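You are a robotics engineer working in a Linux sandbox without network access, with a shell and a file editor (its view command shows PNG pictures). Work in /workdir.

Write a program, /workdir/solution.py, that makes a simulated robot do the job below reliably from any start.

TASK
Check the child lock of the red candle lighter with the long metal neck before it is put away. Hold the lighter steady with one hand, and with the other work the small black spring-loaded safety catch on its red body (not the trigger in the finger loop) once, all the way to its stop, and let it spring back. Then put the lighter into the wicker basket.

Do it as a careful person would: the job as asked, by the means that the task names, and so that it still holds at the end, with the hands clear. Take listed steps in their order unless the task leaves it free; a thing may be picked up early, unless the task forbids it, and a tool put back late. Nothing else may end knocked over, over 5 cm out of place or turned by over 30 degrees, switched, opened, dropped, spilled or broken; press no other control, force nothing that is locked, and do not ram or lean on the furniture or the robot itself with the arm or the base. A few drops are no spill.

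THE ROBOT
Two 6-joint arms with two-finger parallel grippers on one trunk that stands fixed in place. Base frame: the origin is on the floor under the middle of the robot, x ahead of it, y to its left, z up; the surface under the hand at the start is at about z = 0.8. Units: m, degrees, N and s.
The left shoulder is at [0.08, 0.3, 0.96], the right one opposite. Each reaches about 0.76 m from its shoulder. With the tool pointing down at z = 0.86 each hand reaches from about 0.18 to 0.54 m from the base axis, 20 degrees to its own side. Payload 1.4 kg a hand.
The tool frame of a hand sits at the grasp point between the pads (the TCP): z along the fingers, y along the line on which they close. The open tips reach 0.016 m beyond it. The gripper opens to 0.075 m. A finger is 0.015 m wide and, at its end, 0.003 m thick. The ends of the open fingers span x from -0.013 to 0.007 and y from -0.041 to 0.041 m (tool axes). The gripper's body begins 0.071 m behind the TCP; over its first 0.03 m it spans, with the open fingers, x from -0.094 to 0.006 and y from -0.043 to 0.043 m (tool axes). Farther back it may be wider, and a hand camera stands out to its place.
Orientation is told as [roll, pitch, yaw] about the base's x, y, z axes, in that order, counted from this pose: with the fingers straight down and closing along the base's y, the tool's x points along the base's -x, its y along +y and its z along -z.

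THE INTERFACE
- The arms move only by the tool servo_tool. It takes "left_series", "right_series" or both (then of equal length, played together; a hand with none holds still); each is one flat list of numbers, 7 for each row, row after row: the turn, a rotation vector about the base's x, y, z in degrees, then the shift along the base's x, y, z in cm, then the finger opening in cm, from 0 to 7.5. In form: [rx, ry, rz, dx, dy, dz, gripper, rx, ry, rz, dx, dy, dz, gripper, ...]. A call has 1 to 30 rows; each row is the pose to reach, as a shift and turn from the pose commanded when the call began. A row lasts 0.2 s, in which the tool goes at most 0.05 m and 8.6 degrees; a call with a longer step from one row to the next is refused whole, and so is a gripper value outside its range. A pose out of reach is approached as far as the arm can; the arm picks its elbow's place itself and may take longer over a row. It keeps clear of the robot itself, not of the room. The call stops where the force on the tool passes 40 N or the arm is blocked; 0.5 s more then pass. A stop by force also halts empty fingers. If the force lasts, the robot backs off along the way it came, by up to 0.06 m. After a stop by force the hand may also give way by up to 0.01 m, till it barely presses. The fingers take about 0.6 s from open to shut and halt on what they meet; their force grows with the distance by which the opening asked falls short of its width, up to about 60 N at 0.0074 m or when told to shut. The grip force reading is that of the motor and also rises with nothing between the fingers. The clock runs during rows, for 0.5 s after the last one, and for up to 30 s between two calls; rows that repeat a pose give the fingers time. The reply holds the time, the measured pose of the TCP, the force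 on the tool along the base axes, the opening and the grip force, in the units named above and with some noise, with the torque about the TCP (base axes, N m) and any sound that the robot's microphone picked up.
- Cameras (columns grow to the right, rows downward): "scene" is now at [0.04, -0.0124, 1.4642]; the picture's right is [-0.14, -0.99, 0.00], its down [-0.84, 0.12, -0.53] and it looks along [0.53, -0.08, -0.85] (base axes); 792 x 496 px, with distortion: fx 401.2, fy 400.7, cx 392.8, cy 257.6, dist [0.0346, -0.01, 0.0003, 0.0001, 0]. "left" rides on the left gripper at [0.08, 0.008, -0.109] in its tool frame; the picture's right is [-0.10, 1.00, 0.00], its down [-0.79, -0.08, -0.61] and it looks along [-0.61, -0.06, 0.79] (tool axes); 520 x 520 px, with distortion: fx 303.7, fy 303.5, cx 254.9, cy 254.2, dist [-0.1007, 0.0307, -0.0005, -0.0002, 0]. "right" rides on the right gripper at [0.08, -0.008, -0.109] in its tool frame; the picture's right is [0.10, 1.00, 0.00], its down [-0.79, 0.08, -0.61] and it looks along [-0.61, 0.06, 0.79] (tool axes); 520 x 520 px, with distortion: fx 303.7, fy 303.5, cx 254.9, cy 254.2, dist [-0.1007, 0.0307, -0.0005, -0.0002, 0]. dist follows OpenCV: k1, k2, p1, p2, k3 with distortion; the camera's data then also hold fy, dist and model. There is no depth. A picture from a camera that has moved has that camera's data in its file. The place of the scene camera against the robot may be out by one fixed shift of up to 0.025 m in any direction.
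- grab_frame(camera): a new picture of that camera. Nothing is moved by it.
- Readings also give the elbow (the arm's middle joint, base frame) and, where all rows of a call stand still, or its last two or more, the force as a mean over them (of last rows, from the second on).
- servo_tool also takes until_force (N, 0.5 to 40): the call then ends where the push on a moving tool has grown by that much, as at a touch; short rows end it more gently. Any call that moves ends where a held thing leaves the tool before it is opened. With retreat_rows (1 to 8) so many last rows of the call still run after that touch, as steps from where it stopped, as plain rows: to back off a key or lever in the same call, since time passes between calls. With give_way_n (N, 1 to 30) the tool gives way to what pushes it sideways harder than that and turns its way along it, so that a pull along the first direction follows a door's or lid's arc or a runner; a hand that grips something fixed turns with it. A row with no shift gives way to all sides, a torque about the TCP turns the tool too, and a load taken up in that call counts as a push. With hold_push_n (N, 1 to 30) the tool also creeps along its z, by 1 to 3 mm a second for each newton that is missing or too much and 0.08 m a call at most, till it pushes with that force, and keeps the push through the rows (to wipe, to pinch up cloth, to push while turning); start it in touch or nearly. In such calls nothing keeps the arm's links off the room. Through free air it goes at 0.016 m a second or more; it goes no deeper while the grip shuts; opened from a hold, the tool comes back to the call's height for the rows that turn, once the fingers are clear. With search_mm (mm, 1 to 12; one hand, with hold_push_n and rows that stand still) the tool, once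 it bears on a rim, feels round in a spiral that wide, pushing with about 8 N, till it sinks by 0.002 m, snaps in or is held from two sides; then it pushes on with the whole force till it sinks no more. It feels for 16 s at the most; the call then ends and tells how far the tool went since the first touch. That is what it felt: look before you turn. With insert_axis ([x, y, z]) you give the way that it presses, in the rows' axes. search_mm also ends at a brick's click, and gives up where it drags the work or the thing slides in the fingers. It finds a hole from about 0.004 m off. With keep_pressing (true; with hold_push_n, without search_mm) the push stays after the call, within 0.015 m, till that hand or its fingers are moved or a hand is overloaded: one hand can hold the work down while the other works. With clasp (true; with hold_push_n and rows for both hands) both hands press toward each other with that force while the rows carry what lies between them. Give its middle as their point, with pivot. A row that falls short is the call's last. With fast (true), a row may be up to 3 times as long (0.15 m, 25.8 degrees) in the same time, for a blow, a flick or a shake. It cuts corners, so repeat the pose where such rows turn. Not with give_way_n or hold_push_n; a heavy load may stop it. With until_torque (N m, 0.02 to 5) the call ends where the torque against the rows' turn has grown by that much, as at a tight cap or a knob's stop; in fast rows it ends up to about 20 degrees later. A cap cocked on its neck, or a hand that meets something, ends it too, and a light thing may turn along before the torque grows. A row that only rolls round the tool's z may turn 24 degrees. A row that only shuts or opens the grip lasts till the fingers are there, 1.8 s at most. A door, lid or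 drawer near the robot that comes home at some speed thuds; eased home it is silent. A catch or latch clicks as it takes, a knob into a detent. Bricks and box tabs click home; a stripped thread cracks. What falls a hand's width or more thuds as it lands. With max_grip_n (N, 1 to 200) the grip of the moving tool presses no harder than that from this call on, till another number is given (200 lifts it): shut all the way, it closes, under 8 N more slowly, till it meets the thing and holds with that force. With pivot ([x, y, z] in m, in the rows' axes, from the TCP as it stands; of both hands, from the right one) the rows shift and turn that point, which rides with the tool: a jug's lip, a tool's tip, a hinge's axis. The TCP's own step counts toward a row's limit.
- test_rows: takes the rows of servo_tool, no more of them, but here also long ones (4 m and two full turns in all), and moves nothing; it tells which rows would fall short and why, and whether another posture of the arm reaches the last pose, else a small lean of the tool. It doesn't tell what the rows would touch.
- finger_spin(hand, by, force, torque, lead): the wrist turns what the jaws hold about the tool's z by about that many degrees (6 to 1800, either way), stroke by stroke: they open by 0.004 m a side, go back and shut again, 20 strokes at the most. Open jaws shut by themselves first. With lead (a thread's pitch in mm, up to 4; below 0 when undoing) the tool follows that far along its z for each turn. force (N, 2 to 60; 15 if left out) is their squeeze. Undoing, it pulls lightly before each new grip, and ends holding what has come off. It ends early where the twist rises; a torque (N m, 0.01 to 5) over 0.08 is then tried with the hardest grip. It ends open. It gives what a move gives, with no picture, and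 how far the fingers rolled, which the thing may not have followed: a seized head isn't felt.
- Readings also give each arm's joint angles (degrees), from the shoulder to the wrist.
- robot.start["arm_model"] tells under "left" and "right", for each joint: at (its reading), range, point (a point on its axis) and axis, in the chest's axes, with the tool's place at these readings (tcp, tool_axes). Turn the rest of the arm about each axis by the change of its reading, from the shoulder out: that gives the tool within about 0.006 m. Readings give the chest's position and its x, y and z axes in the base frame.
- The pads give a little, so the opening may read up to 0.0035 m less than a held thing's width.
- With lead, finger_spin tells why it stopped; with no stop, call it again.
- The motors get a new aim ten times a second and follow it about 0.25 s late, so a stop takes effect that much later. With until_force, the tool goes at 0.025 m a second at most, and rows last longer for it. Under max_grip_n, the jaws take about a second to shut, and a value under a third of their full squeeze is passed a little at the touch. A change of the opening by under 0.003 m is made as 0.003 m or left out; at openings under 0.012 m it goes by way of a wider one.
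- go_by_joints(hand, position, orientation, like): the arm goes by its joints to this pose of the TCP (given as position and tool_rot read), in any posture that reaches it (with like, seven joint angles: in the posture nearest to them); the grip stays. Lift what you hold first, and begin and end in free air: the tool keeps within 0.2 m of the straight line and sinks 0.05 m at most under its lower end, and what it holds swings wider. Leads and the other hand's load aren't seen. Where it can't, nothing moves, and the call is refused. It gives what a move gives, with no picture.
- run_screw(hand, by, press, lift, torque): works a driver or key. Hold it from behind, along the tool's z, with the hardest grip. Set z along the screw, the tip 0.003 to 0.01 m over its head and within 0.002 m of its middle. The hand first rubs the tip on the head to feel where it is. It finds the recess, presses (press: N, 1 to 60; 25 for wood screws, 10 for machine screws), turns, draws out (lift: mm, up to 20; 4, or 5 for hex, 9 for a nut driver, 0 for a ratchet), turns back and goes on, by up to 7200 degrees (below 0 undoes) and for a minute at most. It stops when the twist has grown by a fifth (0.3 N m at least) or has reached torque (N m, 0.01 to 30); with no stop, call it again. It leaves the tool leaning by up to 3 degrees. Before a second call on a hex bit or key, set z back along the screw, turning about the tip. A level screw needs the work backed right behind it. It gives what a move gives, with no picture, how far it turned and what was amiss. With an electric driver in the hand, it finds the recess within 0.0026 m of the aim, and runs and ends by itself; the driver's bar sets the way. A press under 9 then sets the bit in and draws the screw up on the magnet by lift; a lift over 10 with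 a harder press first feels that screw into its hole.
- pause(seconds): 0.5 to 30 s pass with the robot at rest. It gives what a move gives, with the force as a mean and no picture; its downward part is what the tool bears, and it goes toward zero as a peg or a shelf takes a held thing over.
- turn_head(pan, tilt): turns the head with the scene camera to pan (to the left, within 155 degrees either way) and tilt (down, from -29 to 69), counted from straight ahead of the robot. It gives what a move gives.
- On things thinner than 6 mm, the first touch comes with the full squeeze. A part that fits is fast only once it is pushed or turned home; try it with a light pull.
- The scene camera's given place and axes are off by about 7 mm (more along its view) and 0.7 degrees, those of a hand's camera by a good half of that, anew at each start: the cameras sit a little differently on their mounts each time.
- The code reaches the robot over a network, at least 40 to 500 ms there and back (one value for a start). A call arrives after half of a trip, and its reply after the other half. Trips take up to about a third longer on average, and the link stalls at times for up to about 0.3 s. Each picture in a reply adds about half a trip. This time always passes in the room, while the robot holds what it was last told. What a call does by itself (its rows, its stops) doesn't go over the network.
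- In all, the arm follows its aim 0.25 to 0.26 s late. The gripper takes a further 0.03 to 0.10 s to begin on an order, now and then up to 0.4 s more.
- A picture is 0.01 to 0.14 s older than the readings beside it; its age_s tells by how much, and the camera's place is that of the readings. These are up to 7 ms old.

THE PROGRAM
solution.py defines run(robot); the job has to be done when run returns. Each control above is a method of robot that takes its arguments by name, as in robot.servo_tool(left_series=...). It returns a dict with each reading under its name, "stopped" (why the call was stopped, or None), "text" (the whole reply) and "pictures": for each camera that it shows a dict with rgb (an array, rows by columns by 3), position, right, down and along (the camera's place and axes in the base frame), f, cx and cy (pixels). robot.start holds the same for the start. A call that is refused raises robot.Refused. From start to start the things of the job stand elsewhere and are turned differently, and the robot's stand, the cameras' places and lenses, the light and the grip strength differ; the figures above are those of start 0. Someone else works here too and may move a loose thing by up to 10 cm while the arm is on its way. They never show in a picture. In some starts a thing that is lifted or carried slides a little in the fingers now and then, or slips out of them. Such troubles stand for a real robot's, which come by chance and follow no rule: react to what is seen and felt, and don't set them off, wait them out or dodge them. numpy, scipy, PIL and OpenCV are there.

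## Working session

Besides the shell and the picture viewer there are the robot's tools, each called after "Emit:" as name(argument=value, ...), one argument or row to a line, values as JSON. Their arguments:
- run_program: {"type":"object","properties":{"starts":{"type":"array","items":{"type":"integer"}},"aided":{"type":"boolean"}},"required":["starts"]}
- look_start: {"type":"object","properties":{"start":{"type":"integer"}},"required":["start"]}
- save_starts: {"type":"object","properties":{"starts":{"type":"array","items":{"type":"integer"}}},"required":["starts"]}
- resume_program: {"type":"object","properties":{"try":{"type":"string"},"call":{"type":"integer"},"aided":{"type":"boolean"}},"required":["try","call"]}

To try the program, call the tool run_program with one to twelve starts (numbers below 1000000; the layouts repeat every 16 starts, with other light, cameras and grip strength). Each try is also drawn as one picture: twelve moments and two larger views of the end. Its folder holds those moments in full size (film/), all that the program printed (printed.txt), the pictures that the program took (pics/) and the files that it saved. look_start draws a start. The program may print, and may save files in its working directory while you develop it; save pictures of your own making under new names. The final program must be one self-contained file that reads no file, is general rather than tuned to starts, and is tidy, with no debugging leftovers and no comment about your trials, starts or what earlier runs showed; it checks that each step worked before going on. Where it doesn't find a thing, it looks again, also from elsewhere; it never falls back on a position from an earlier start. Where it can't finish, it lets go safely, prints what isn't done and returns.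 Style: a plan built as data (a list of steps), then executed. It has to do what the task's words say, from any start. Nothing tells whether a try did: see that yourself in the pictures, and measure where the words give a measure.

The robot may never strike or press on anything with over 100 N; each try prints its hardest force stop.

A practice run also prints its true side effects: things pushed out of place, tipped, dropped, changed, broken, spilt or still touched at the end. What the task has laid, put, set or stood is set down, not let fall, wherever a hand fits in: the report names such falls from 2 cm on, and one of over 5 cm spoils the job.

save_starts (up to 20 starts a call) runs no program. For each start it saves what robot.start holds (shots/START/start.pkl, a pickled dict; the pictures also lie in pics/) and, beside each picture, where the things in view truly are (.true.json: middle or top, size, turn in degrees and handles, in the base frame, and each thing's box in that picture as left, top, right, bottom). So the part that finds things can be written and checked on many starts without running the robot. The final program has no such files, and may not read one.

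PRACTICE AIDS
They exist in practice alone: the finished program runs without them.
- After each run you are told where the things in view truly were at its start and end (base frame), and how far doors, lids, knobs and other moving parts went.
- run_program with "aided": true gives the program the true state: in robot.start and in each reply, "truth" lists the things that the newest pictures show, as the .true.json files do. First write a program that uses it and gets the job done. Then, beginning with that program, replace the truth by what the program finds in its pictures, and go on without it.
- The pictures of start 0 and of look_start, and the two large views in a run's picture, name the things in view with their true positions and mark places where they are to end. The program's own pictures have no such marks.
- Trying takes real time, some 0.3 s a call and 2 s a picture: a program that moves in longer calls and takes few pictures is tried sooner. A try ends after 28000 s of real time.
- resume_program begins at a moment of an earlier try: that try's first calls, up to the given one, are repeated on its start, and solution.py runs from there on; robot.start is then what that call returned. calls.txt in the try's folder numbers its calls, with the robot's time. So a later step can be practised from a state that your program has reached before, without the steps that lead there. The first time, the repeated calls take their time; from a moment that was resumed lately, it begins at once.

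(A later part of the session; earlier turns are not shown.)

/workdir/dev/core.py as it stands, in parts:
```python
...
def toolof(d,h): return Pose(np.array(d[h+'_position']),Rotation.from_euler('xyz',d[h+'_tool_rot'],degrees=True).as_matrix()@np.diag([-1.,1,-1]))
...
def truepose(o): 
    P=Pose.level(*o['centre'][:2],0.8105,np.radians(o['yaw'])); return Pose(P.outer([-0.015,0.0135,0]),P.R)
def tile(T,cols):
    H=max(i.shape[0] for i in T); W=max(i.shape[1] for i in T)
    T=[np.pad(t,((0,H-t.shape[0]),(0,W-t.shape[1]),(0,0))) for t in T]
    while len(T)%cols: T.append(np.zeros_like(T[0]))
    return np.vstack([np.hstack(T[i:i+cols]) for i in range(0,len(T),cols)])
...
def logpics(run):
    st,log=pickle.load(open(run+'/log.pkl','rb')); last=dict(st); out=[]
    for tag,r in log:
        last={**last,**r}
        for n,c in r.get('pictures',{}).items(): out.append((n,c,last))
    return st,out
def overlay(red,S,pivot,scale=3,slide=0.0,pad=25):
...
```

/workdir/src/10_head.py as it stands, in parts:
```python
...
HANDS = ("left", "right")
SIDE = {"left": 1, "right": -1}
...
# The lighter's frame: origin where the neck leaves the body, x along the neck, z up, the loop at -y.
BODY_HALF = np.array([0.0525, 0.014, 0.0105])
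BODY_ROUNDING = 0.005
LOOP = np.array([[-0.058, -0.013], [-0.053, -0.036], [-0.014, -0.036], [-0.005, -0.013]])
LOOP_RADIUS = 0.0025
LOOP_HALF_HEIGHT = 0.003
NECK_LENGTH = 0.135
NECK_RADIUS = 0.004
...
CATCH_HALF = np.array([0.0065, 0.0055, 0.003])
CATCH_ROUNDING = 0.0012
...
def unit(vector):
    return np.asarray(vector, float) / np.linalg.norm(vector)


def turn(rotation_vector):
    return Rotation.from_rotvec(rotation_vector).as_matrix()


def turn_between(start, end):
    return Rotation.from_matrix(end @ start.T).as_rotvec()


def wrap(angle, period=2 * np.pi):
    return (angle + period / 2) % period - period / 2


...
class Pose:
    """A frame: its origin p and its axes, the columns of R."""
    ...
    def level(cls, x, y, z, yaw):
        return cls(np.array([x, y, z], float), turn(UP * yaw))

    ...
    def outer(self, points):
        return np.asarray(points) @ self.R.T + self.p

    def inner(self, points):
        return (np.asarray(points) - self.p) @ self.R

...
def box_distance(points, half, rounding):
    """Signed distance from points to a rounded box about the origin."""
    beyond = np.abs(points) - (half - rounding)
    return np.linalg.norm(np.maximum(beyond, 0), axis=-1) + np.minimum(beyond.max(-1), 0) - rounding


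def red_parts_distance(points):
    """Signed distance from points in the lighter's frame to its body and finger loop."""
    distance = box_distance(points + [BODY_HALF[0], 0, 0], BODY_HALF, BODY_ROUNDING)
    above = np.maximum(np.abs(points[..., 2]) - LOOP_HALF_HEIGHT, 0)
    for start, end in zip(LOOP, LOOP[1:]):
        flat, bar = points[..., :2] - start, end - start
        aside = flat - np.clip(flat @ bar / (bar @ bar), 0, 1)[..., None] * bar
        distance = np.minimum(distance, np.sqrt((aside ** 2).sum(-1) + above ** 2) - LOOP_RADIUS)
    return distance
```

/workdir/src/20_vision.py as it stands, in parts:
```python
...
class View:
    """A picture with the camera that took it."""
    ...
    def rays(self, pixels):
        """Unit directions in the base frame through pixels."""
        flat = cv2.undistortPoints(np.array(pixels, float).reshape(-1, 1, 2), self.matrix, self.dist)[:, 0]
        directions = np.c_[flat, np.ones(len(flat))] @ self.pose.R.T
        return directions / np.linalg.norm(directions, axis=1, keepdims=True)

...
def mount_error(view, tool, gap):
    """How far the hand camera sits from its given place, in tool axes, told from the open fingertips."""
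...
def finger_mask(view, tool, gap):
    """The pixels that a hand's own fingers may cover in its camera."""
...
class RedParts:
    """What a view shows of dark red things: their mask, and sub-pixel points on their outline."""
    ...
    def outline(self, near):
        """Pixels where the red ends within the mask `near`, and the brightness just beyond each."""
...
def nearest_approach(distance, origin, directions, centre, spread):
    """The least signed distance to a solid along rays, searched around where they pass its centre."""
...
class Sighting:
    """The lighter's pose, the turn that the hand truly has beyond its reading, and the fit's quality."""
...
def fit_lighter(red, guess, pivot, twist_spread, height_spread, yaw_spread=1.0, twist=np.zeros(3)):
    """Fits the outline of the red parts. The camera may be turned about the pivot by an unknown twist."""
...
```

View /workdir/dev/a.png

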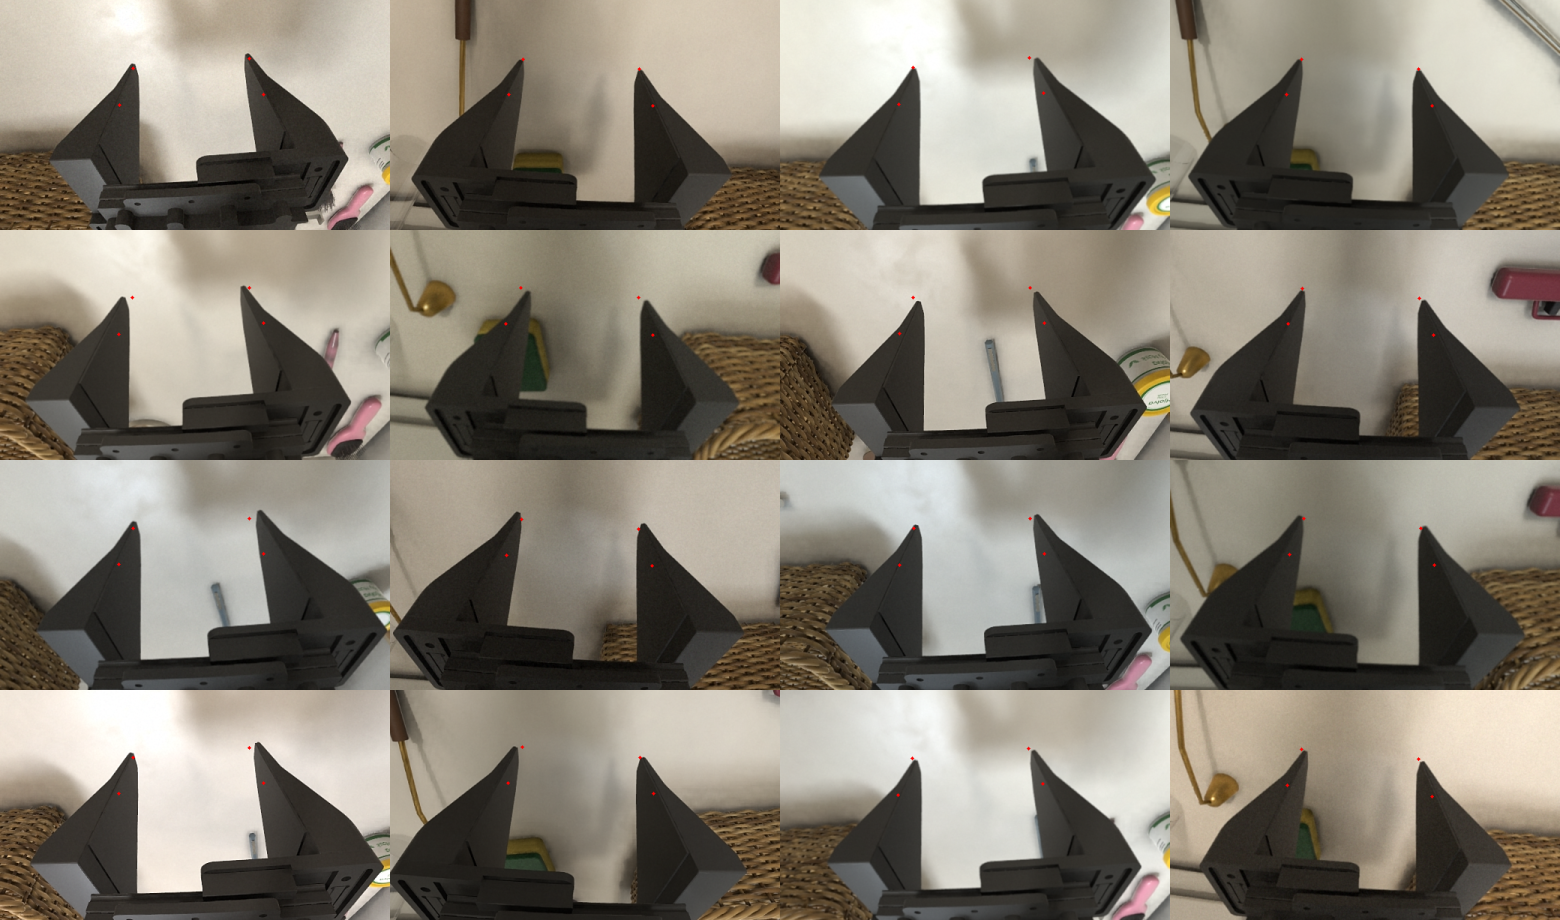

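```bash
cd /workdir; cat > dev/lib1.py <<'EOF'
import pickle
R0=np.diag([-1.,1,-1])
def rpy(r,p,y): return Rotation.from_euler('xyz',[r,p,y],degrees=True).as_matrix()@R0
np.set_printoptions(precision=1,suppress=True,linewidth=200)
class Bot:
    def __init__(s,robot):
        s.r=robot; s.last=dict(robot.start); s.log=[]
        s.grip={h:robot.start[h+'_finger_gap']*100 for h in HANDS}
    def pose(s,h): return Pose(np.array(s.last[h+'_position']),rpy(*s.last[h+'_tool_rot']))
    def rec(s,tag,r):
        s.last={**s.last,**r}; s.log.append((tag,r)); return r
    def g(s,c): return s.rec('g',s.r.grab_frame(camera=c))
    def by(s,h,d,rv=(0,0,0),g=None,tag='',step=0.045,ang=8,hold=1,**kw):
        d=np.array(d,float); rv=np.array(rv,float); P0=s.pose(h)
        n=int(max(1,np.ceil(np.linalg.norm(d)/step),np.ceil(np.linalg.norm(rv)/ang)))
        if g is not None: s.grip[h]=g
        out=[]
        for k in list(range(1,n+1))+[n]*hold: out+=list(rv*k/n)+list(d*100*k/n)+[s.grip[h]]
        r=s.rec(tag,s.r.servo_tool(**{h+'_series':[float(x) for x in out]},**kw)); P=s.pose(h)
        print(tag,h,'t',r['time_s'],'cmd',d*1000,rv,'got',(P.p-P0.p)*1000,np.degrees(turn_between(P0.R,P.R)),'z %.4f'%P.p[2],'F',r[h+'_wrist_force'],'gap',r[h+'_finger_gap'],r['stopped'] or '')
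        return r
    def move(s,h,p,R,**kw):
        P=s.pose(h); return s.by(h,np.array(p)-P.p,np.degrees(turn_between(P.R,R)),**kw)
    def save(s): pickle.dump((s.r.start,s.log),open('log.pkl','wb'))
    def thing(s,n): return [t for t in s.last['truth'] if t['name']==n][0]
    def lighter(s):
        o=s.thing('candle lighter'); P=Pose.level(*o['centre'][:2],0.8105,np.radians(o['yaw'])); return Pose(P.outer([-0.015,0.0135,0]),P.R)
EOF
(cat src/10_head.py src/20_vision.py dev/lib1.py; cat <<'EOF'
def run(robot):
    b=Bot(robot); L=b.lighter()
    h='right' if np.sin(L.yaw)>0 else 'left'; s=SIDE[h]
    b.move(h,L.outer([-0.04,0,0.1]),rpy(0,0,0)); b.rec('p',robot.pause(seconds=4)); b.g('scene'); L=b.lighter()
    y=np.degrees(L.yaw)+90*s
    for d,r in (([-0.04,0,0.08],(0,0,0)),([-0.05,s*0.03,0.04],(0,10,0)),([-0.05,s*0.03,0.045],(-s*20,0,0)),([-0.05,s*0.03,0.045],(s*20,0,0)),([-0.06,s*0.03,0.035],(0,-25,0)),
                ([-0.03,s*0.02,0.05],(0,0,-s*45)),([-0.02,0,0.05],(0,0,-s*90)),([-0.02,0,0.04],(0,-25,-s*90)),([-0.04,0,0.07],(0,0,0)),([-0.07,s*0.02,0.05],(0,0,s*45))):
        R=rpy(r[0],r[1],r[2]+y)
        b.move(h,L.outer(d),R); b.move(h,L.outer(d),R,tag='  fix'); b.move(h,L.outer(d),R,tag='  fix'); b.g(h)
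    b.move(h,L.outer([-0.05,0,0.06]),rpy(0,0,y),g=0,hold=3); b.g(h)
    b.save()
EOF
) > solution.py
```

```text
(no output)
```

Emit:
run_program(
  starts=[0,13],
  aided=true,
)

```text
start 0: the program ran to its end; ended at 57 s after 45 calls; force stops 0; side effects: none; picture: runs/004_start0/film.png
truly, at the start (base frame, m): candle lighter middle [0.341, 0.056, 0.81], turned 101.0 degrees; lighter safety button middle [0.337, 0.006, 0.823], slid to -0.0 (shut 0.0, open 0.012); wicker basket middle [0.67, 0.03, 0.865], turned 90.0 degrees; candle snuffer middle [0.452, -0.4, 0.824], turned 0.0 degrees; sponge middle [0.62, -0.32, 0.816]; first table drawer middle [0.504, 0.417, 0.682], slid to 0.0 (shut 0.0, open 0.34); drinking glass middle [0.6, -0.5, 0.855], turned 0.0 degrees; stylus middle [0.643, 0.42, 0.805], turned 8.0 degrees; lighter trigger middle [0.36, 0.009, 0.81], slid to -0.0 (shut 0.0, open 0.008); third table drawer middle [0.504, -0.527, 0.682], slid to 0.0 (shut 0.0, open 0.34); second table drawer middle [0.504, -0.055, 0.682], slid to 0.0 (shut 0.0, open 0.34); lid middle [0.63, 0.6, 0.848], turned -80.0 degrees; clay mask jar middle [0.63, 0.6, 0.825], turned -80.0 degrees; screw-top bubble bath bottle middle [0.79, -0.27, 0.891], turned -90.0 degrees; makeup brush middle [0.69, 0.515, 0.816], turned 4.0 degrees; lid middle [0.79, -0.27, 0.978], turned -90.0 degrees
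truly, at the end (base frame, m): candle lighter middle [0.34, 0.056, 0.81], turned 101.0 degrees; lighter safety button middle [0.337, 0.006, 0.823], slid to -0.0 (shut 0.0, open 0.012); wicker basket middle [0.67, 0.03, 0.865], turned 90.0 degrees; lighter trigger middle [0.359, 0.008, 0.81], slid to -0.0 (shut 0.0, open 0.008); second table drawer middle [0.504, -0.055, 0.682], slid to 0.0 (shut 0.0, open 0.34); first table drawer middle [0.504, 0.417, 0.682], slid to 0.0 (shut 0.0, open 0.34); stylus middle [0.643, 0.42, 0.805], turned 8.0 degrees; lid middle [0.63, 0.6, 0.848], turned -80.0 degrees; clay mask jar middle [0.63, 0.6, 0.825], turned -80.0 degrees; makeup brush middle [0.69, 0.515, 0.816], turned 4.0 degrees
truly, parts that move: lighter safety button slides from 0 (shut) to 12 (open) mm: -0 at the start, -0 to -0 on the way, -0 at the end; first table drawer slides from 0 (shut) to 340 (open) mm: 0 at the start, 0 to 0 on the way, 0 at the end; lighter trigger slides from 0 (shut) to 8 (open) mm: -0 at the start, -0 to -0 on the way, -0 at the end; third table drawer slides from 0 (shut) to 340 (open) mm: 0 at the start, 0 to 0 on the way, 0 at the end; second table drawer slides from 0 (shut) to 340 (open) mm: 0 at the start, 0 to 0 on the way, 0 at the end
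9] got [-13.  -21.  -12.8] [ 18.2 -16.4   3.6] z 0.8429 F [2.1, 4.1, -0.7] gap 0.075 
  fix right t 26.9 cmd [9.4 7.5 2.6] [ 3.  -2.2  0.4] got [9.  7.6 3.1] [ 2.7 -2.1  0.3] z 0.8460 F [1.3, 2.8, -1.0] gap 0.075 
  fix right t 28.1 cmd [ 0.4 -0.1 -0.5] [ 0.3 -0.   0.1] got [ 0.1  0.  -0.4] [0.4 0.1 0.3] z 0.8456 F [2.4, 3.6, -0.2] gap 0.075 
 right t 31.0 cmd [-15.2  27.5  14.9] [-14.3  21.2  44.1] got [-12.6  25.7  20.7] [-13.3  20.6  43.8] z 0.8663 F [-6.9, -8.6, -2.1] gap 0.075 
  fix right t 32.1 cmd [-2.6  1.8 -5.8] [-1.1  0.2  0.5] got [-3.   2.2 -7.5] [-0.8  0.6  0.6] z 0.8588 F [-3.3, -5.2, -1.1] gap 0.075 
  fix right t 33.3 cmd [ 0.4 -0.4  1.7] [-0.2 -0.3 -0.1] got [ 0.5 -0.1  0.3] [-0.2 -0.3  0.1] z 0.8591 F [0.1, -0.6, -0.4] gap 0.075 
 right t 35.8 cmd [-21.7   5.7   1.4] [ 0.   0.  44.8] got [-23.    4.5  -2.9] [-0.6  0.5 44.4] z 0.8562 F [0.3, 0.2, -1.2] gap 0.075 
  fix right t 36.9 cmd [1.3 1.2 4.3] [ 0.8 -0.3  0.4] got [0.  0.2 1.1] [-0.   0.1  0.5] z 0.8573 F [0.6, -0.3, -2.7] gap 0.075 
  fix right t 38.0 cmd [1.3 1.  3.2] [ 0.8 -0.4 -0.1] got [2.7 3.1 5.7] [ 1.3 -1.   0.1] z 0.8630 F [2.6, 2.7, -0.5] gap 0.075 
 right t 40.1 cmd [ -1.4  -2.1 -12.5] [24.   5.4 -0. ] got [ -1.7  -0.8 -11.4] [24.   5.4  0.1] z 0.8516 F [4.1, 3.6, -1.3] gap 0.075 
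  fix right t 41.2 cmd [ 0.3 -1.3 -1.1] [ 0.  -0.  -0.1] got [ 0.2 -2.2 -0.9] [ 0.  -0.   0.1] z 0.8507 F [2.5, 3.3, 0.4] gap 0.075 
  fix right t 42.4 cmd [ 0.1  0.9 -0.2] [ 0.  -0.  -0.2] got [0.  1.  0.3] [ 0.2 -0.1 -0.3] z 0.8510 F [2.1, 2.8, -0.3] gap 0.075 
 right t 46.1 cmd [  3.9 -19.8  29.5] [-23.1  15.7 -88.3] got [  2.2 -17.8  36.6] [-22.6  15.2 -87.9] z 0.8876 F [-4.0, -3.3, -0.5] gap 0.075 
  fix right t 47.2 cmd [ 1.7 -2.  -7.1] [-0.1  0.6 -0.5] got [ 4.4 -2.1 -4.2] [ 0.2 -0.2 -0.6] z 0.8834 F [-0.6, 0.0, 1.9] gap 0.075 
  fix right t 48.4 cmd [-2.7  0.1 -2.9] [-0.3  0.7  0.1] got [-2.6 -1.4 -5.7] [-0.8  0.9 -0. ] z 0.8777 F [-2.8, -2.4, 0.1] gap 0.075 
 right t 50.9 cmd [ 25.3 -24.1 -17.2] [  0.4  -0.3 -44.9] got [ 22.7 -24.4 -25.6] [ -0.6   0.7 -44.4] z 0.8521 F [3.4, 3.8, -0.2] gap 0.075 
  fix right t 52.1 cmd [2.6 0.3 8.4] [ 0.5 -1.3 -0.5] got [2.4 0.9 9. ] [ 0.7 -1.1 -0.4] z 0.8611 F [2.9, 2.8, -0.8] gap 0.075 
  fix right t 53.2 cmd [ 0.2 -0.6 -0.6] [-0.3 -0.2 -0.1] got [ 1.1 -0.1 -0.3] [ 0.1 -0.4 -0.5] z 0.8608 F [3.0, 2.9, -0.8] gap 0.075 
 right t 56.1 cmd [-24.3  15.3   9.7] [-0.4  0.1 45.4] got [-21.5  14.4  16.4] [ 0.  -0.7 44.3] z 0.8772 F [-3.8, -3.7, -0.7] gap 0.0

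start 13: the program crashed; ended at 0 s after 1 calls; force stops 0; side effects: none; picture: runs/004_start13/film.png
truly, at the start (base frame, m): candle lighter middle [0.327, -0.027, 0.81], turned -109.0 degrees; lighter safety button middle [0.355, 0.016, 0.823], slid to -0.0 (shut 0.0, open 0.012); wicker basket middle [0.62, -0.02, 0.865], turned 90.0 degrees; candle snuffer middle [0.402, -0.45, 0.824], turned 0.0 degrees; sponge middle [0.57, -0.37, 0.816]; first table drawer middle [0.454, 0.367, 0.682], slid to 0.0 (shut 0.0, open 0.34); stylus middle [0.593, 0.37, 0.805], turned 8.0 degrees; second table drawer middle [0.454, -0.105, 0.682], slid to 0.0 (shut 0.0, open 0.34); lighter trigger middle [0.334, 0.024, 0.81], slid to -0.0 (shut 0.0, open 0.008); drinking glass middle [0.55, -0.55, 0.855], turned 0.0 degrees; lid middle [0.58, 0.55, 0.848], turned -80.0 degrees; clay mask jar middle [0.58, 0.55, 0.825], turned -80.0 degrees; makeup brush middle [0.64, 0.465, 0.816], turned 4.0 degrees; screw-top bubble bath bottle middle [0.74, -0.32, 0.891], turned -90.0 degrees; third table drawer middle [0.454, -0.577, 0.682], slid to 0.0 (shut 0.0, open 0.34); lid middle [0.74, -0.32, 0.978], turned -90.0 degrees
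truly, at the end (base frame, m): candle lighter middle [0.327, -0.027, 0.81], turned -109.0 degrees; lighter safety button middle [0.355, 0.016, 0.823], slid to -0.0 (shut 0.0, open 0.012); wicker basket middle [0.62, -0.02, 0.865], turned 90.0 degrees; candle snuffer middle [0.402, -0.45, 0.824], turned 0.0 degrees; sponge middle [0.57, -0.37, 0.816]; first table drawer middle [0.454, 0.367, 0.682], slid to 0.0 (shut 0.0, open 0.34); stylus middle [0.593, 0.37, 0.805], turned 8.0 degrees; second table drawer middle [0.454, -0.105, 0.682], slid to 0.0 (shut 0.0, open 0.34); lighter trigger middle [0.334, 0.024, 0.81], slid to -0.0 (shut 0.0, open 0.008); drinking glass middle [0.55, -0.55, 0.855], turned 0.0 degrees; lid middle [0.58, 0.55, 0.848], turned -80.0 degrees; clay mask jar middle [0.58, 0.55, 0.825], turned -80.0 degrees; makeup brush middle [0.64, 0.465, 0.816], turned 4.0 degrees; screw-top bubble bath bottle middle [0.74, -0.32, 0.891], turned -90.0 degrees; third table drawer middle [0.454, -0.577, 0.682], slid to 0.0 (shut 0.0, open 0.34); lid middle [0.74, -0.32, 0.978], turned -90.0 degrees
truly, parts that move: lighter safety button slides from 0 (shut) to 12 (open) mm: -0 at the start, -0 to -0 on the way, -0 at the end; first table drawer slides from 0 (shut) to 340 (open) mm: 0 at the start, 0 to 0 on the way, 0 at the end; second table drawer slides from 0 (shut) to 340 (open) mm: 0 at the start, 0 to 0 on the way, 0 at the end; lighter trigger slides from 0 (shut) to 8 (open) mm: -0 at the start, -0 to -0 on the way, -0 at the end; third table drawer slides from 0 (shut) to 340 (open) mm: 0 at the start, 0 to 0 on the way, 0 at the end
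Traceback (most recent call last):
  File "solution.py", line 360, in run
    b.move(h,L.outer([-0.04,0,0.1]),rpy(0,0,0)); b.rec('p',robot.pause(seconds=4)); b.g('scene'); L=b.lighter()
    ~~~~~~^^^^^^^^^^^^^^^^^^^^^^^^^^^^^^^^^^^^^
  File "solution.py", line 352, in move
    P=s.pose(h); return s.by(h,np.array(p)-P.p,np.degrees(turn_between(P.R,R)),**kw)
                        ~~~~^^^^^^^^^^^^^^^^^^^^^^^^^^^^^^^^^^^^^^^^^^^^^^^^^^^^^^^^
  File "solution.py", line 348, in by
    r=s.rec(tag,s.r.servo_tool(**{h+'_series':[float(x) for x in out]},**kw)); P=s.pose(h)
                ~~~~~~~~~~~~~~^^^^^^^^^^^^^^^^^^^^^^^^^^^^^^^^^^^^^^^^^^^^^^
Refused: 7.51 is not a number from 0 to 7.5
```

```bash
cd /workdir; sed -i "s/s.grip={h:robot.start\[h+'_finger_gap'\]\*100 for h in HANDS}/s.grip={h:float(np.clip(robot.start[h+'_finger_gap']*100,0,7.5)) for h in HANDS}/" dev/lib1.py
cat > dev/t3.py <<'EOF'
exec(open('/workdir/dev/core.py').read())
D=[]
for run in ('runs/002_start0','runs/004_start0'):
  st,P=logpics(run); e=mount_error(View(st['pictures']['right']),toolof(st,'right'),0.075); print(e)
  for n,c,l in P:
    if n!='right': continue
    tool=toolof(l,n); v=View(c,tool.R@e); red=RedParts(v,finger_mask(v,tool,l['right_finger_gap']))
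    Tr=truepose([o for o in l['truth'] if o['name']=='candle lighter'][0])
    S=fit_lighter(red,Tr,tool.p,0.06,0.004)
    D.append([red,tool,Tr,S])
def setshape(s):
    global BODY_HALF,BODY_ROUNDING,LOOP,LOOP_RADIUS,LOOP_HALF_HEIGHT,CATCH_CENTRE,CATCH_HALF,CATCH_ROUNDING
    s=s/1000
    BODY_HALF=np.array([s[0],s[1],0.0105]); BODY_ROUNDING=s[2]
    LOOP=np.array([[s[3],-0.013],[s[4],s[5]],[s[6],s[5]],[s[7],-0.013]]); LOOP_RADIUS=s[8]; LOOP_HALF_HEIGHT=s[9]
    CATCH_CENTRE=np.array([s[10],s[11],0.0105]); CATCH_HALF=np.array([s[12],s[13],s[14]]); CATCH_ROUNDING=s[15]
s0=np.array([52.5,14,5,-58,-53,-36,-14,-5,2.5,3,-34,0,6.5,5.5,5,1.2])
pts=[]
for red,tool,Tr,S in D:
    p,b=red.outline(np.ones_like(red.mask)); r=red.view.rays(p)
    Tn=turn(S.twist); o=S.pose.inner(tool.p+Tn@(red.view.pose.p-tool.p)); rr=r@Tn.T@S.pose.R
    top=o+rr*((0.013-o[2])/rr[:,2:]); cat=(np.abs(top[:,0]+0.034)<0.013)&(np.abs(top[:,1])<0.0095)&(b<0.8)
    ok=(np.abs(top[:,0]+0.05)<0.08)&(np.abs(top[:,1])<0.06)&(b>0.8)
    pts.append((r[ok][::2],r[cat]))
def res(x,tol):
    setshape(x[:16]); out=[(x[:16]-s0)/3]
    for k,(red,tool,Tr,S) in enumerate(D):
        v=x[16+7*k:23+7*k]; pose=Pose(Tr.p+v[:3]/1000,turn(UP*v[3]/100)@Tr.R); Tn=turn(v[4:]/100)
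        o=pose.inner(tool.p+Tn@(red.view.pose.p-tool.p)); ps=np.linalg.norm(o)/303
        a=nearest_approach(red_parts_distance,o,pts[k][0]@Tn.T@pose.R,np.zeros(3),0.011)/ps
        c=nearest_approach(lambda q:box_distance(q-CATCH_CENTRE,CATCH_HALF,CATCH_ROUNDING),o,pts[k][1]@Tn.T@pose.R,np.array([0,0,0.0105+CATCH_HALF[2]/2]),CATCH_HALF[2]/2)/ps
        m=np.r_[a,c]/tol; out+= [0.5*m/np.sqrt(1+m*m/2),v[:3]/4,v[3:4]/1,v[4:]/6]
    return np.concatenate(out)
x=np.r_[s0,np.concatenate([np.r_[(S.pose.p-Tr.p)*1000,0,S.twist[:2]*100,-wrap(S.pose.yaw-Tr.yaw)*100] for _,_,Tr,S in D])]
N=[len(a)+len(c)+7 for a,c in pts]; sp=np.zeros((16+sum(N),len(x)),bool); sp[:,:16]=1; a=16
for k,n in enumerate(N): sp[a:a+n,16+7*k:23+7*k]=1; a+=n
for tol in (5,2,0.7):
    f=least_squares(res,x,args=(tol,),jac_sparsity=sp,max_nfev=40,tr_options=dict(atol=1e-9,btol=1e-9)); x=f.x; print(tol,f.cost,np.round(x[:16],2))
setshape(x[:16]); T=[]
for k,(red,tool,Tr,S) in enumerate(D):
    v=x[16+7*k:23+7*k]; print(k,np.round(v[:3],1),np.round(np.degrees(v[3:]/100),1))
    if k in (1,3,6,8,9,12):
        T.append(overlay(red,Sighting(Pose(Tr.p+v[:3]/1000,turn(UP*v[3]/100)@Tr.R),v[4:]/100,0),tool.p,pad=0)[:600,:800])
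cv2.imwrite('dev/a.png',tile(T,2))
EOF
python3 dev/t3.py
```

```text
[ 0.0015  0.0003 -0.0016]
[ 0.0015  0.0003 -0.0016]
5 62.16404752863161 [ 50.9   12.98   5.53 -56.   -48.29 -37.5   -7.84  -1.43   0.28   9.46 -31.29   0.5    5.8    4.84   3.99  -0.38]
2 91.48977784419206 [ 51.3   13.12   6.3  -57.04 -48.59 -37.36  -7.91  -1.99   0.18  10.25 -32.     0.62   5.8    4.85   3.71  -0.52]
0.7 185.49050421028255 [ 51.36  13.17   6.62 -57.34 -48.73 -37.39  -8.05  -2.21   0.13  10.26 -32.35   0.61   5.81   4.85   3.62  -0.47]
0 [-0.1  2.3  2.8] [-0.1 -3.6 -0.2  3.8]
1 [-1.6  8.   0.5] [-0.1 -0.9 -0.2  4.9]
2 [-2.   8.1  1.3] [-0.1 -1.  -0.9  4.8]
3 [-4.5  6.6  4.2] [-0.1  0.6 -3.3  4.5]
4 [-3.1  4.2  4.7] [-0.1  0.7 -3.9  4.7]
5 [-1.5  6.2  2.1] [-0.1 -3.2 -0.8  3.5]
6 [-2.8  5.7 -0.5] [-0.1 -1.6 -0.6  4.4]
7 [-0.9  7.3  2.4] [-0.  -1.  -2.   4.5]
8 [-4.7  8.4  0.7] [-0.  -2.8  1.2  3.9]
9 [0.5 9.  3.2] [ 0.  -3.9 -2.4  4. ]
10 [-5.   7.9  1.2] [-0.1 -1.9 -1.9  4.2]
11 [-6.5  6.6  4.4] [-0.2 -1.4 -1.2  4.6]
12 [-4.5  5.4  5.3] [-0.1 -0.1 -3.3  4.6]
13 [-1.   5.5  2.3] [-0.1 -2.8 -0.8  3.7]
14 [2.3 5.  2.4] [-0.  -2.3  0.2  4.7]
15 [-1.1  6.4  1.6] [-0.1 -2.8 -1.2  3.5]
```

View /workdir/dev/a.png

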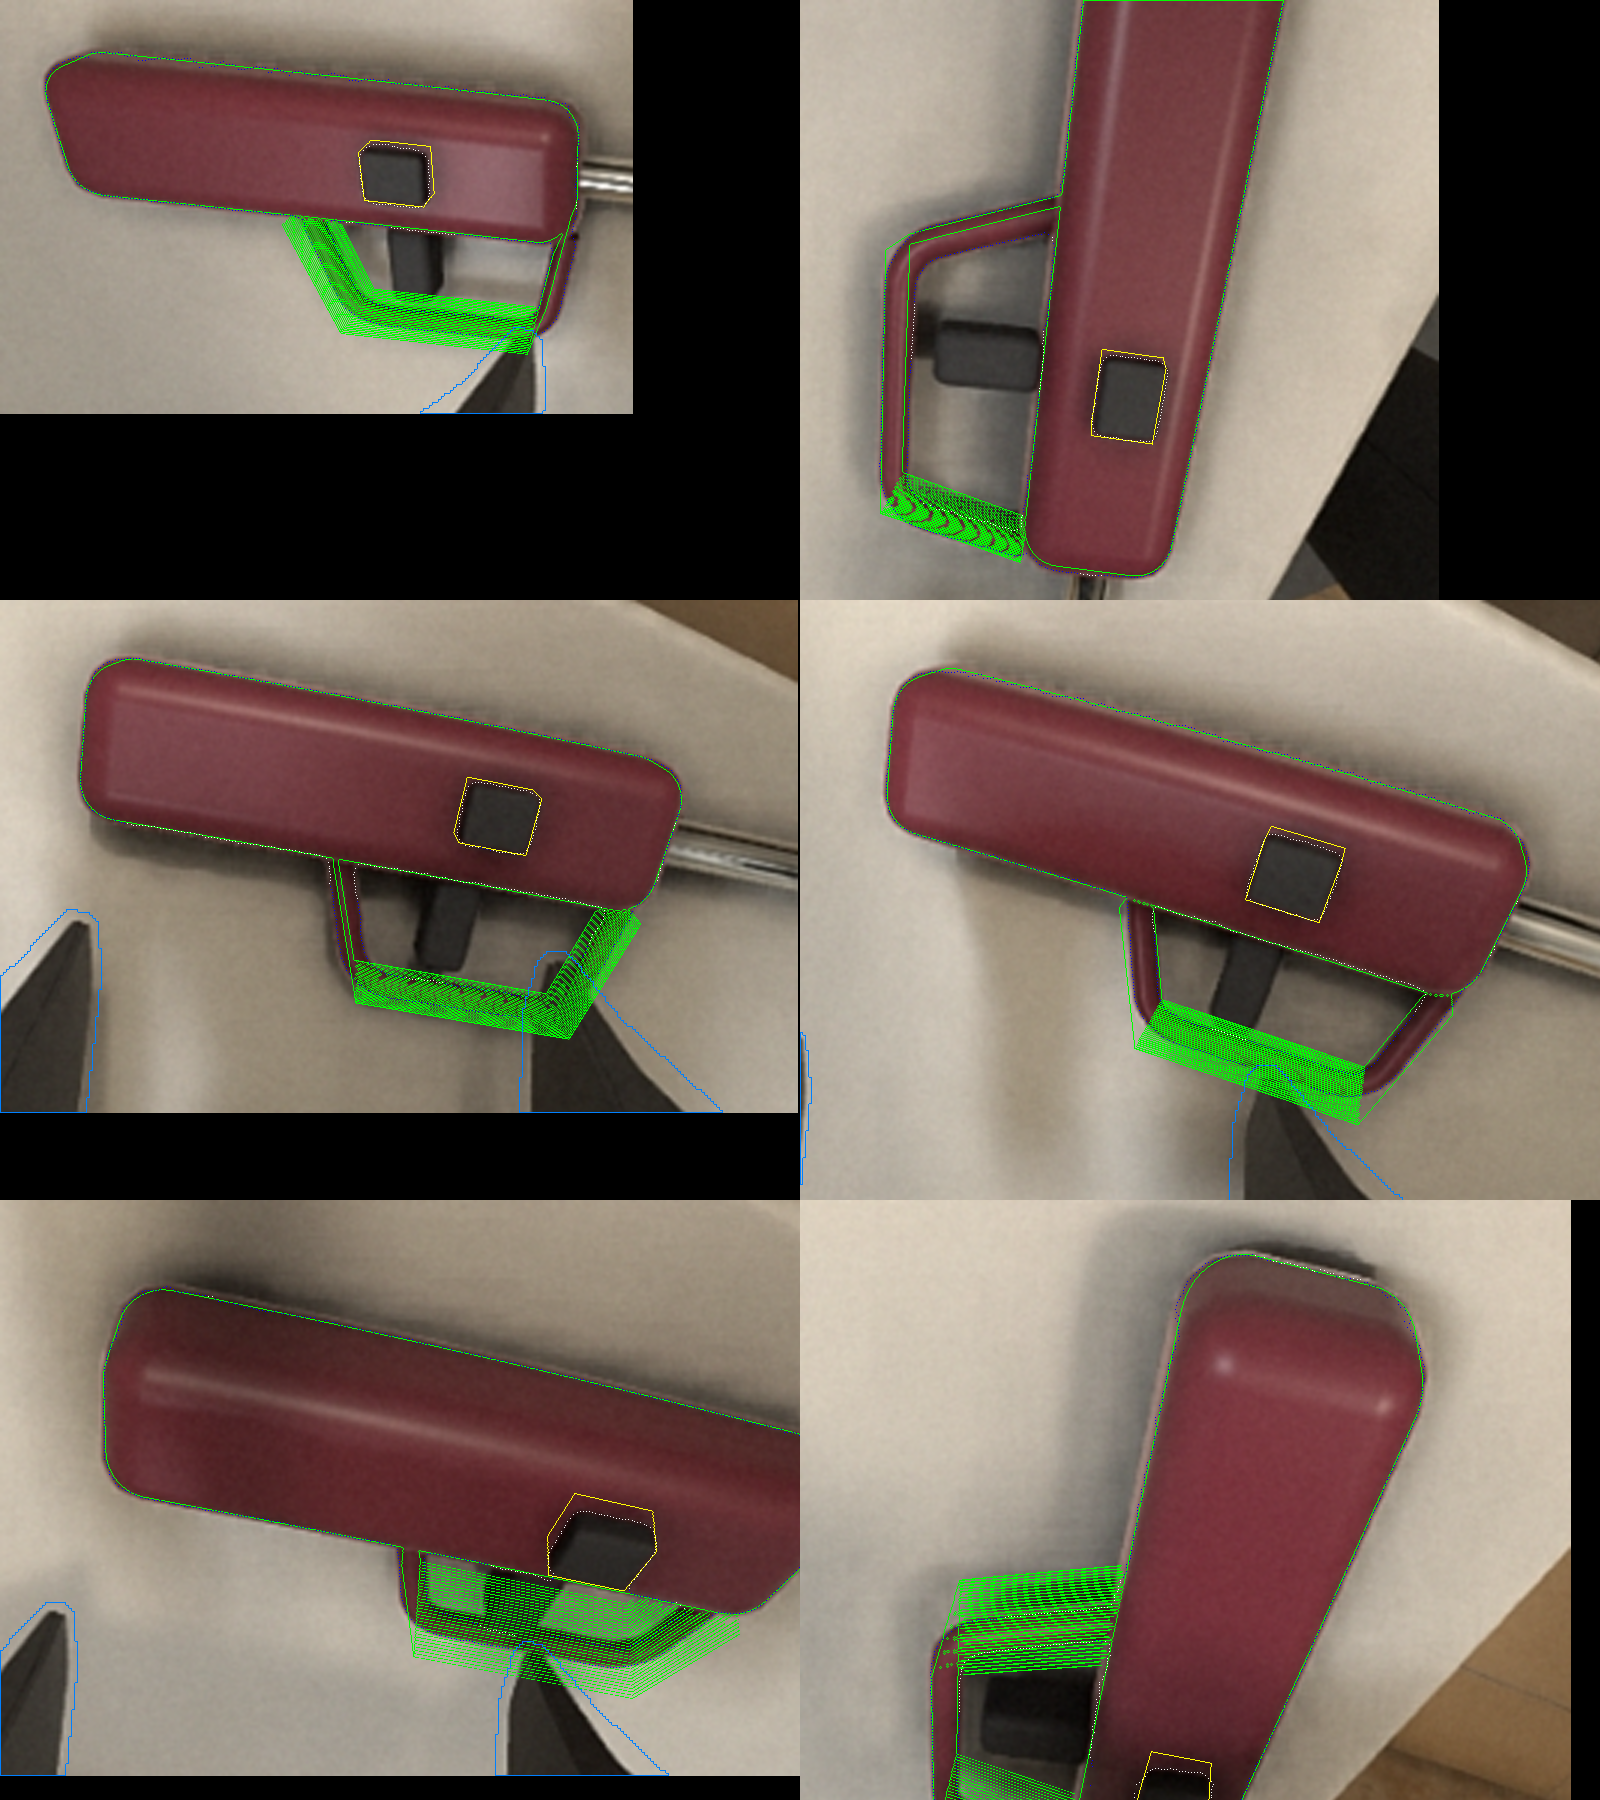

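```bash
cd /workdir; python3 - <<'EOF'
s=open('src/10_head.py').read()
s=s.replace("LOOP_HALF_HEIGHT = 0.003\n","").replace("    above = np.maximum(np.abs(points[..., 2]) - LOOP_HALF_HEIGHT, 0)\n","").replace("above ** 2","points[..., 2] ** 2")
s=s.replace("BODY_HALF = np.array([0.0525, 0.014, 0.0105])","BODY_HALF = np.array([0.0514, 0.0132, 0.0105])").replace("BODY_ROUNDING = 0.005","BODY_ROUNDING = 0.0065")
s=s.replace("LOOP = np.array([[-0.058, -0.013], [-0.053, -0.036], [-0.014, -0.036], [-0.005, -0.013]])","LOOP = np.array([[-0.057, -0.013], [-0.050, -0.033], [-0.046, -0.037], [-0.011, -0.037], [-0.007, -0.033], [-0.002, -0.013]])")
open('src/10_head.py','w').write(s)
s=open('dev/core.py').read(); s=s.replace("[-0.015,0.0135,0]","[-0.017,0.0135,0]"); open('dev/core.py','w').write(s)
s=open('dev/lib1.py').read(); s=s.replace("[-0.015,0.0135,0]","[-0.017,0.0135,0]"); open('dev/lib1.py','w').write(s)
s=open('dev/t3.py').read()
s=s.replace("LOOP=np.array([[s[3],-0.013],[s[4],s[5]],[s[6],s[5]],[s[7],-0.013]]); LOOP_RADIUS=s[8]; LOOP_HALF_HEIGHT=s[9]","LOOP=np.array([[s[3],-0.013],[s[4]-s[9],s[5]+s[9]],[s[4],s[5]],[s[6],s[5]],[s[6]+s[9],s[5]+s[9]],[s[7],-0.013]]); LOOP_RADIUS=s[8]")
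s=s.replace("CATCH_CENTRE=np.array([s[10],s[11],0.0105]); CATCH_HALF=np.array([s[12],s[13],s[14]]); CATCH_ROUNDING=s[15]","CATCH_CENTRE=np.array([s[10],s[11],0.0102+s[14]/2]); CATCH_HALF=np.array([s[12],s[13],s[14]/2]); CATCH_ROUNDING=s[15]")
s=s.replace("s0=np.array([52.5,14,5,-58,-53,-36,-14,-5,2.5,3,-34,0,6.5,5.5,5,1.2])","s0=np.array([51.4,13.2,6.5,-57,-46,-37,-11,-2,2.5,4,-32,0,6,5,4.5,1.2])")
s=s.replace("np.array([0,0,0.0105+CATCH_HALF[2]/2]),CATCH_HALF[2]/2","CATCH_CENTRE,CATCH_HALF[2]")
s=s.replace("out=[(x[:16]-s0)/3]","out=[(x[:16]-s0)/np.r_[[3]*8,0.2 if tol>1 else 1,1,[3]*5,0.3]]").replace("for tol in (5,2,0.7)","for tol in (3,1.5,0.7)").replace("k in (1,3,6,8,9,12)","k in (1,3,9,12)")
open('dev/t3.py','w').write(s)
EOF
python3 dev/t3.py
```

```text
[ 0.0015  0.0003 -0.0016]
[ 0.0015  0.0003 -0.0016]
3 85.1251114808513 [ 50.97  13.09   6.03 -55.93 -45.15 -37.36  -9.71  -1.29   2.2    4.31 -31.47   0.34   6.08   5.15   4.11   1.14]
1.5 122.31488459802686 [ 51.38  13.22   6.62 -56.54 -45.75 -37.23 -10.28  -1.83   2.16   4.38 -32.31   0.19   6.07   5.12   4.08   1.09]
0.7 209.48432754683282 [ 51.73  13.32   6.94 -57.14 -46.27 -37.19 -10.63  -2.15   2.16   4.36 -33.07   0.07   6.05   5.1    4.23   1.08]
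0 [-3.7  8.   0.8] [-0.1 -2.1  1.3  4.3]
1 [-5.  10.3  1. ] [-0.  -1.2  2.1  5.1]
2 [-4.8 10.5  1. ] [-0.1 -1.1  1.9  5.1]
3 [-8.3  8.   3.6] [-0.1 -1.9  0.7  4.8]
4 [-6.8  6.3  4.8] [-0.1 -1.4 -0.   5.1]
5 [-4.9 10.9  1.2] [-0.2 -1.6  1.6  4.3]
6 [-4.6  9.1 -0.2] [-0.1 -0.3  1.3  4.5]
7 [-2.9  9.8  3.1] [-0.  -1.   0.   4.6]
8 [-6.2 11.5  0.5] [-0.  -1.5  2.8  4.2]
9 [-2.2 11.3  5.3] [-0.  -3.9  1.9  4.7]
10 [-7.8 10.5  2.3] [-0.1 -1.7  1.1  4.3]
11 [-9.3  8.4  4. ] [-0.2 -2.6  1.4  4.7]
12 [-7.5  7.5  5.1] [-0.2 -1.9  0.6  5.1]
13 [-4.   9.8  1.4] [-0.2 -1.3  1.7  4.6]
14 [1.1 8.3 1.7] [-0.  -1.   1.4  5. ]
15 [-4.4 10.4  1.4] [-0.1 -1.4  1.4  4.2]
```

View /workdir/dev/a.png

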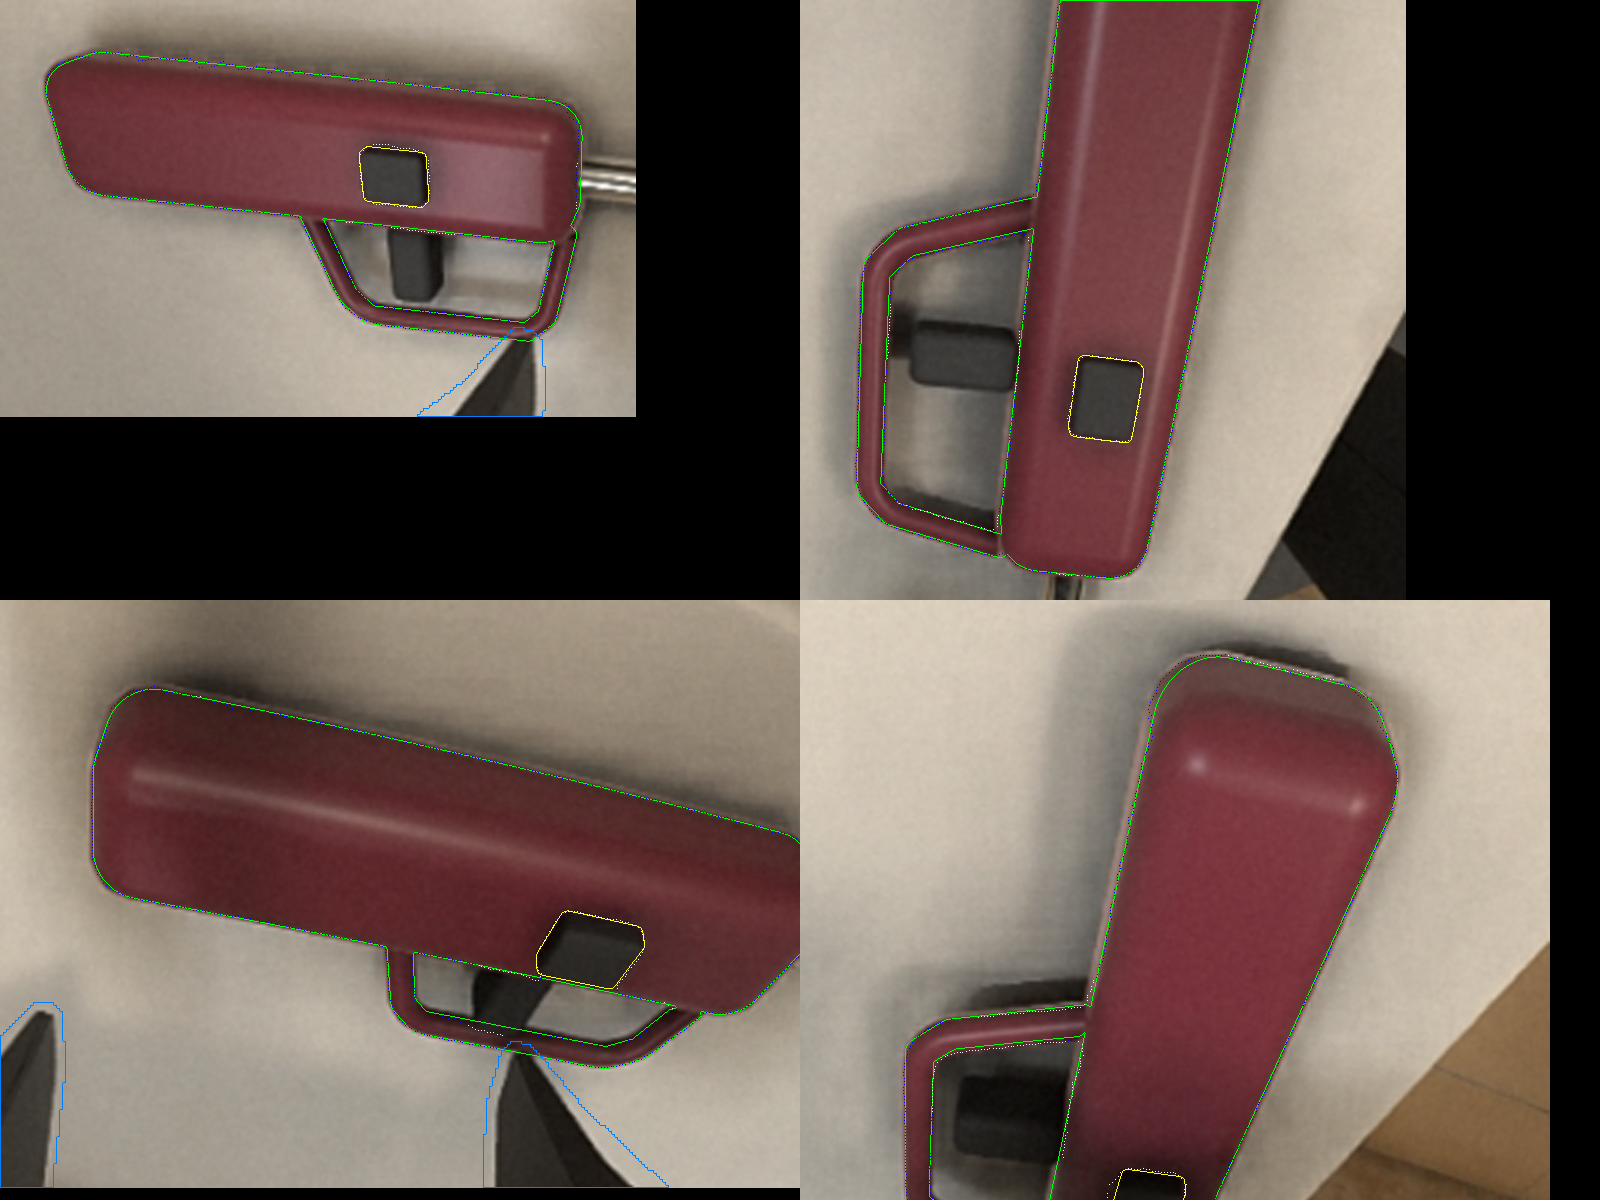

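```bash
cd /workdir; python3 - <<'EOF'
import re
s=open('src/10_head.py').read()
def setc(n,v):
    global s
    s=re.sub(r'^%s = .*$'%n,'%s = %s'%(n,v),s,flags=re.M)
setc('BODY_HALF','np.array([0.0517, 0.0133, 0.0105])'); setc('BODY_ROUNDING','0.007')
setc('LOOP','np.array([[-57.1, -13.0], [-50.6, -32.8], [-46.3, -37.2], [-10.6, -37.2], [-6.3, -32.8], [-2.2, -13.0]]) / 1000')
setc('LOOP_RADIUS','0.0022'); setc('NECK_LENGTH','0.137')
setc('CATCH_CENTRE','np.array([-0.033, 0.0, 0.0123])'); setc('CATCH_HALF','np.array([0.006, 0.0051, 0.0021])'); setc('CATCH_ROUNDING','0.0011')
open('src/10_head.py','w').write(s)
EOF
cat > dev/lib2.py <<'EOF'
def frame(z,x):
    z=unit(z); x=unit(np.array(x,float)-z*(z@x)); return np.column_stack([x,np.cross(z,x),z])
class Bot2(Bot):
    def __init__(s,robot):
        super().__init__(robot); s.tw={h:np.zeros(3) for h in HANDS}; s.mount={}
        if 'left' in robot.start.get('pictures',{}):
            s.mount={h:mount_error(View(robot.start['pictures'][h]),s.pose(h),0.075) for h in HANDS}; print(s.mount)
    def tool(s,h): P=s.pose(h); return Pose(P.p,turn(s.tw[h])@P.R)
    def to(s,h,T,**kw): P=s.tool(h); return s.by(h,T.p-P.p,np.degrees(turn_between(P.R,T.R)),**kw)
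    def see(s,h,guess,spread=0.05,ys=0.03,hs=0.005):
        r=s.g(h); P=s.pose(h); v=View(r['pictures'][h],P.R@s.mount[h]); Tn=turn(s.tw[h])
        v.pose=Pose(P.p+Tn@(v.pose.p-P.p),Tn@v.pose.R); T=s.tool(h)
        red=RedParts(v,finger_mask(v,T,s.last[h+'_finger_gap'])); S=fit_lighter(red,guess,T.p,spread,hs,ys)
        s.tw[h]=Rotation.from_matrix(turn(S.twist)@Tn).as_rotvec()
        print('   see',h,'q %.2f'%S.quality,'vs truth',(S.pose.p-s.lighter().p)*1000,'twist',np.degrees(s.tw[h]),'tip in lighter',S.pose.inner(s.tool(h).outer([0.002,0,0.016]))*1000)
        return S.pose
    def tr(s):
        print('      truth catch',s.thing('lighter safety button')['now'],'trig',s.thing('lighter trigger')['now'],s.thing('candle lighter')['centre'],s.thing('candle lighter')['yaw'],s.thing('candle lighter')['tilt'])
def tipat(L,xyz,R): return L@Pose(np.array(xyz)-R@[0.002,0,0.016],R)
def setup(b,lean=20,gx=0.08):
    L=b.lighter(); H,Pu=('left','right') if np.sin(L.yaw)>0 else ('right','left'); s=SIDE[H]
    RH=frame([-np.sin(0.26),0,-np.cos(0.26)],[1,0,0])
    b.to(H,tipat(L,[gx,0,0.06],RH)); b.rec('p',b.r.pause(seconds=3)); b.g('scene'); L=b.lighter()
    b.to(H,tipat(L,[gx,0,0.06],RH)); L=b.see(H,L)
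    b.to(H,tipat(L,[gx,0,0.02],RH)); b.to(H,tipat(L,[gx,0,0.015],RH)); b.g(H)
    b.by(H,[0,0,-0.045],step=0.005,hold=0,until_force=6,tag='touch'); print('tip',L.inner(b.tool(H).outer([0.002,0,0.016]))*1000)
    b.by(H,[0,0,0],g=0,hold=3,tag='close'); b.g(H); b.tr(); print(b.last['text'])
    a=np.radians(lean); RP=frame([np.sin(a),0,-np.cos(a)],[0,s,0])
    b.g('scene'); L=b.lighter()
    b.to(Pu,tipat(L,[-0.055,0,0.06],RP),g=0); L=b.see(Pu,L)
    b.to(Pu,tipat(L,[-0.052,0,0.025],RP)); L=b.see(Pu,L,0.02)
    b.to(Pu,tipat(L,[-0.052,0,0.02],RP)); L=b.see(Pu,L,0.02)
    b.by(Pu,[0,0,-0.03],step=0.003,hold=0,until_force=5,tag='touch'); L=b.see(Pu,L,0.02); b.tr()
    return H,Pu,L
EOF
(cat src/10_head.py src/20_vision.py dev/lib1.py dev/lib2.py; cat <<'EOF'
def run(robot):
    b=Bot2(robot)
    try:
        H,Pu,L=setup(b)
        for k in range(9):
            p0=b.pose(H).p
            b.by(Pu,L.R[:,0]*0.006,step=0.003,tag='push'); L=b.see(Pu,L,0.02); b.tr(); print('      holder',(b.pose(H).p-p0)*1000,b.last[H+'_wrist_force'])
        b.g('scene')
        b.by(Pu,-L.R[:,0]*0.05,step=0.01,tag='back'); L=b.see(Pu,L,0.02); b.tr()
    finally: b.save()
EOF
) > solution.py
```

```text
(no output)
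```

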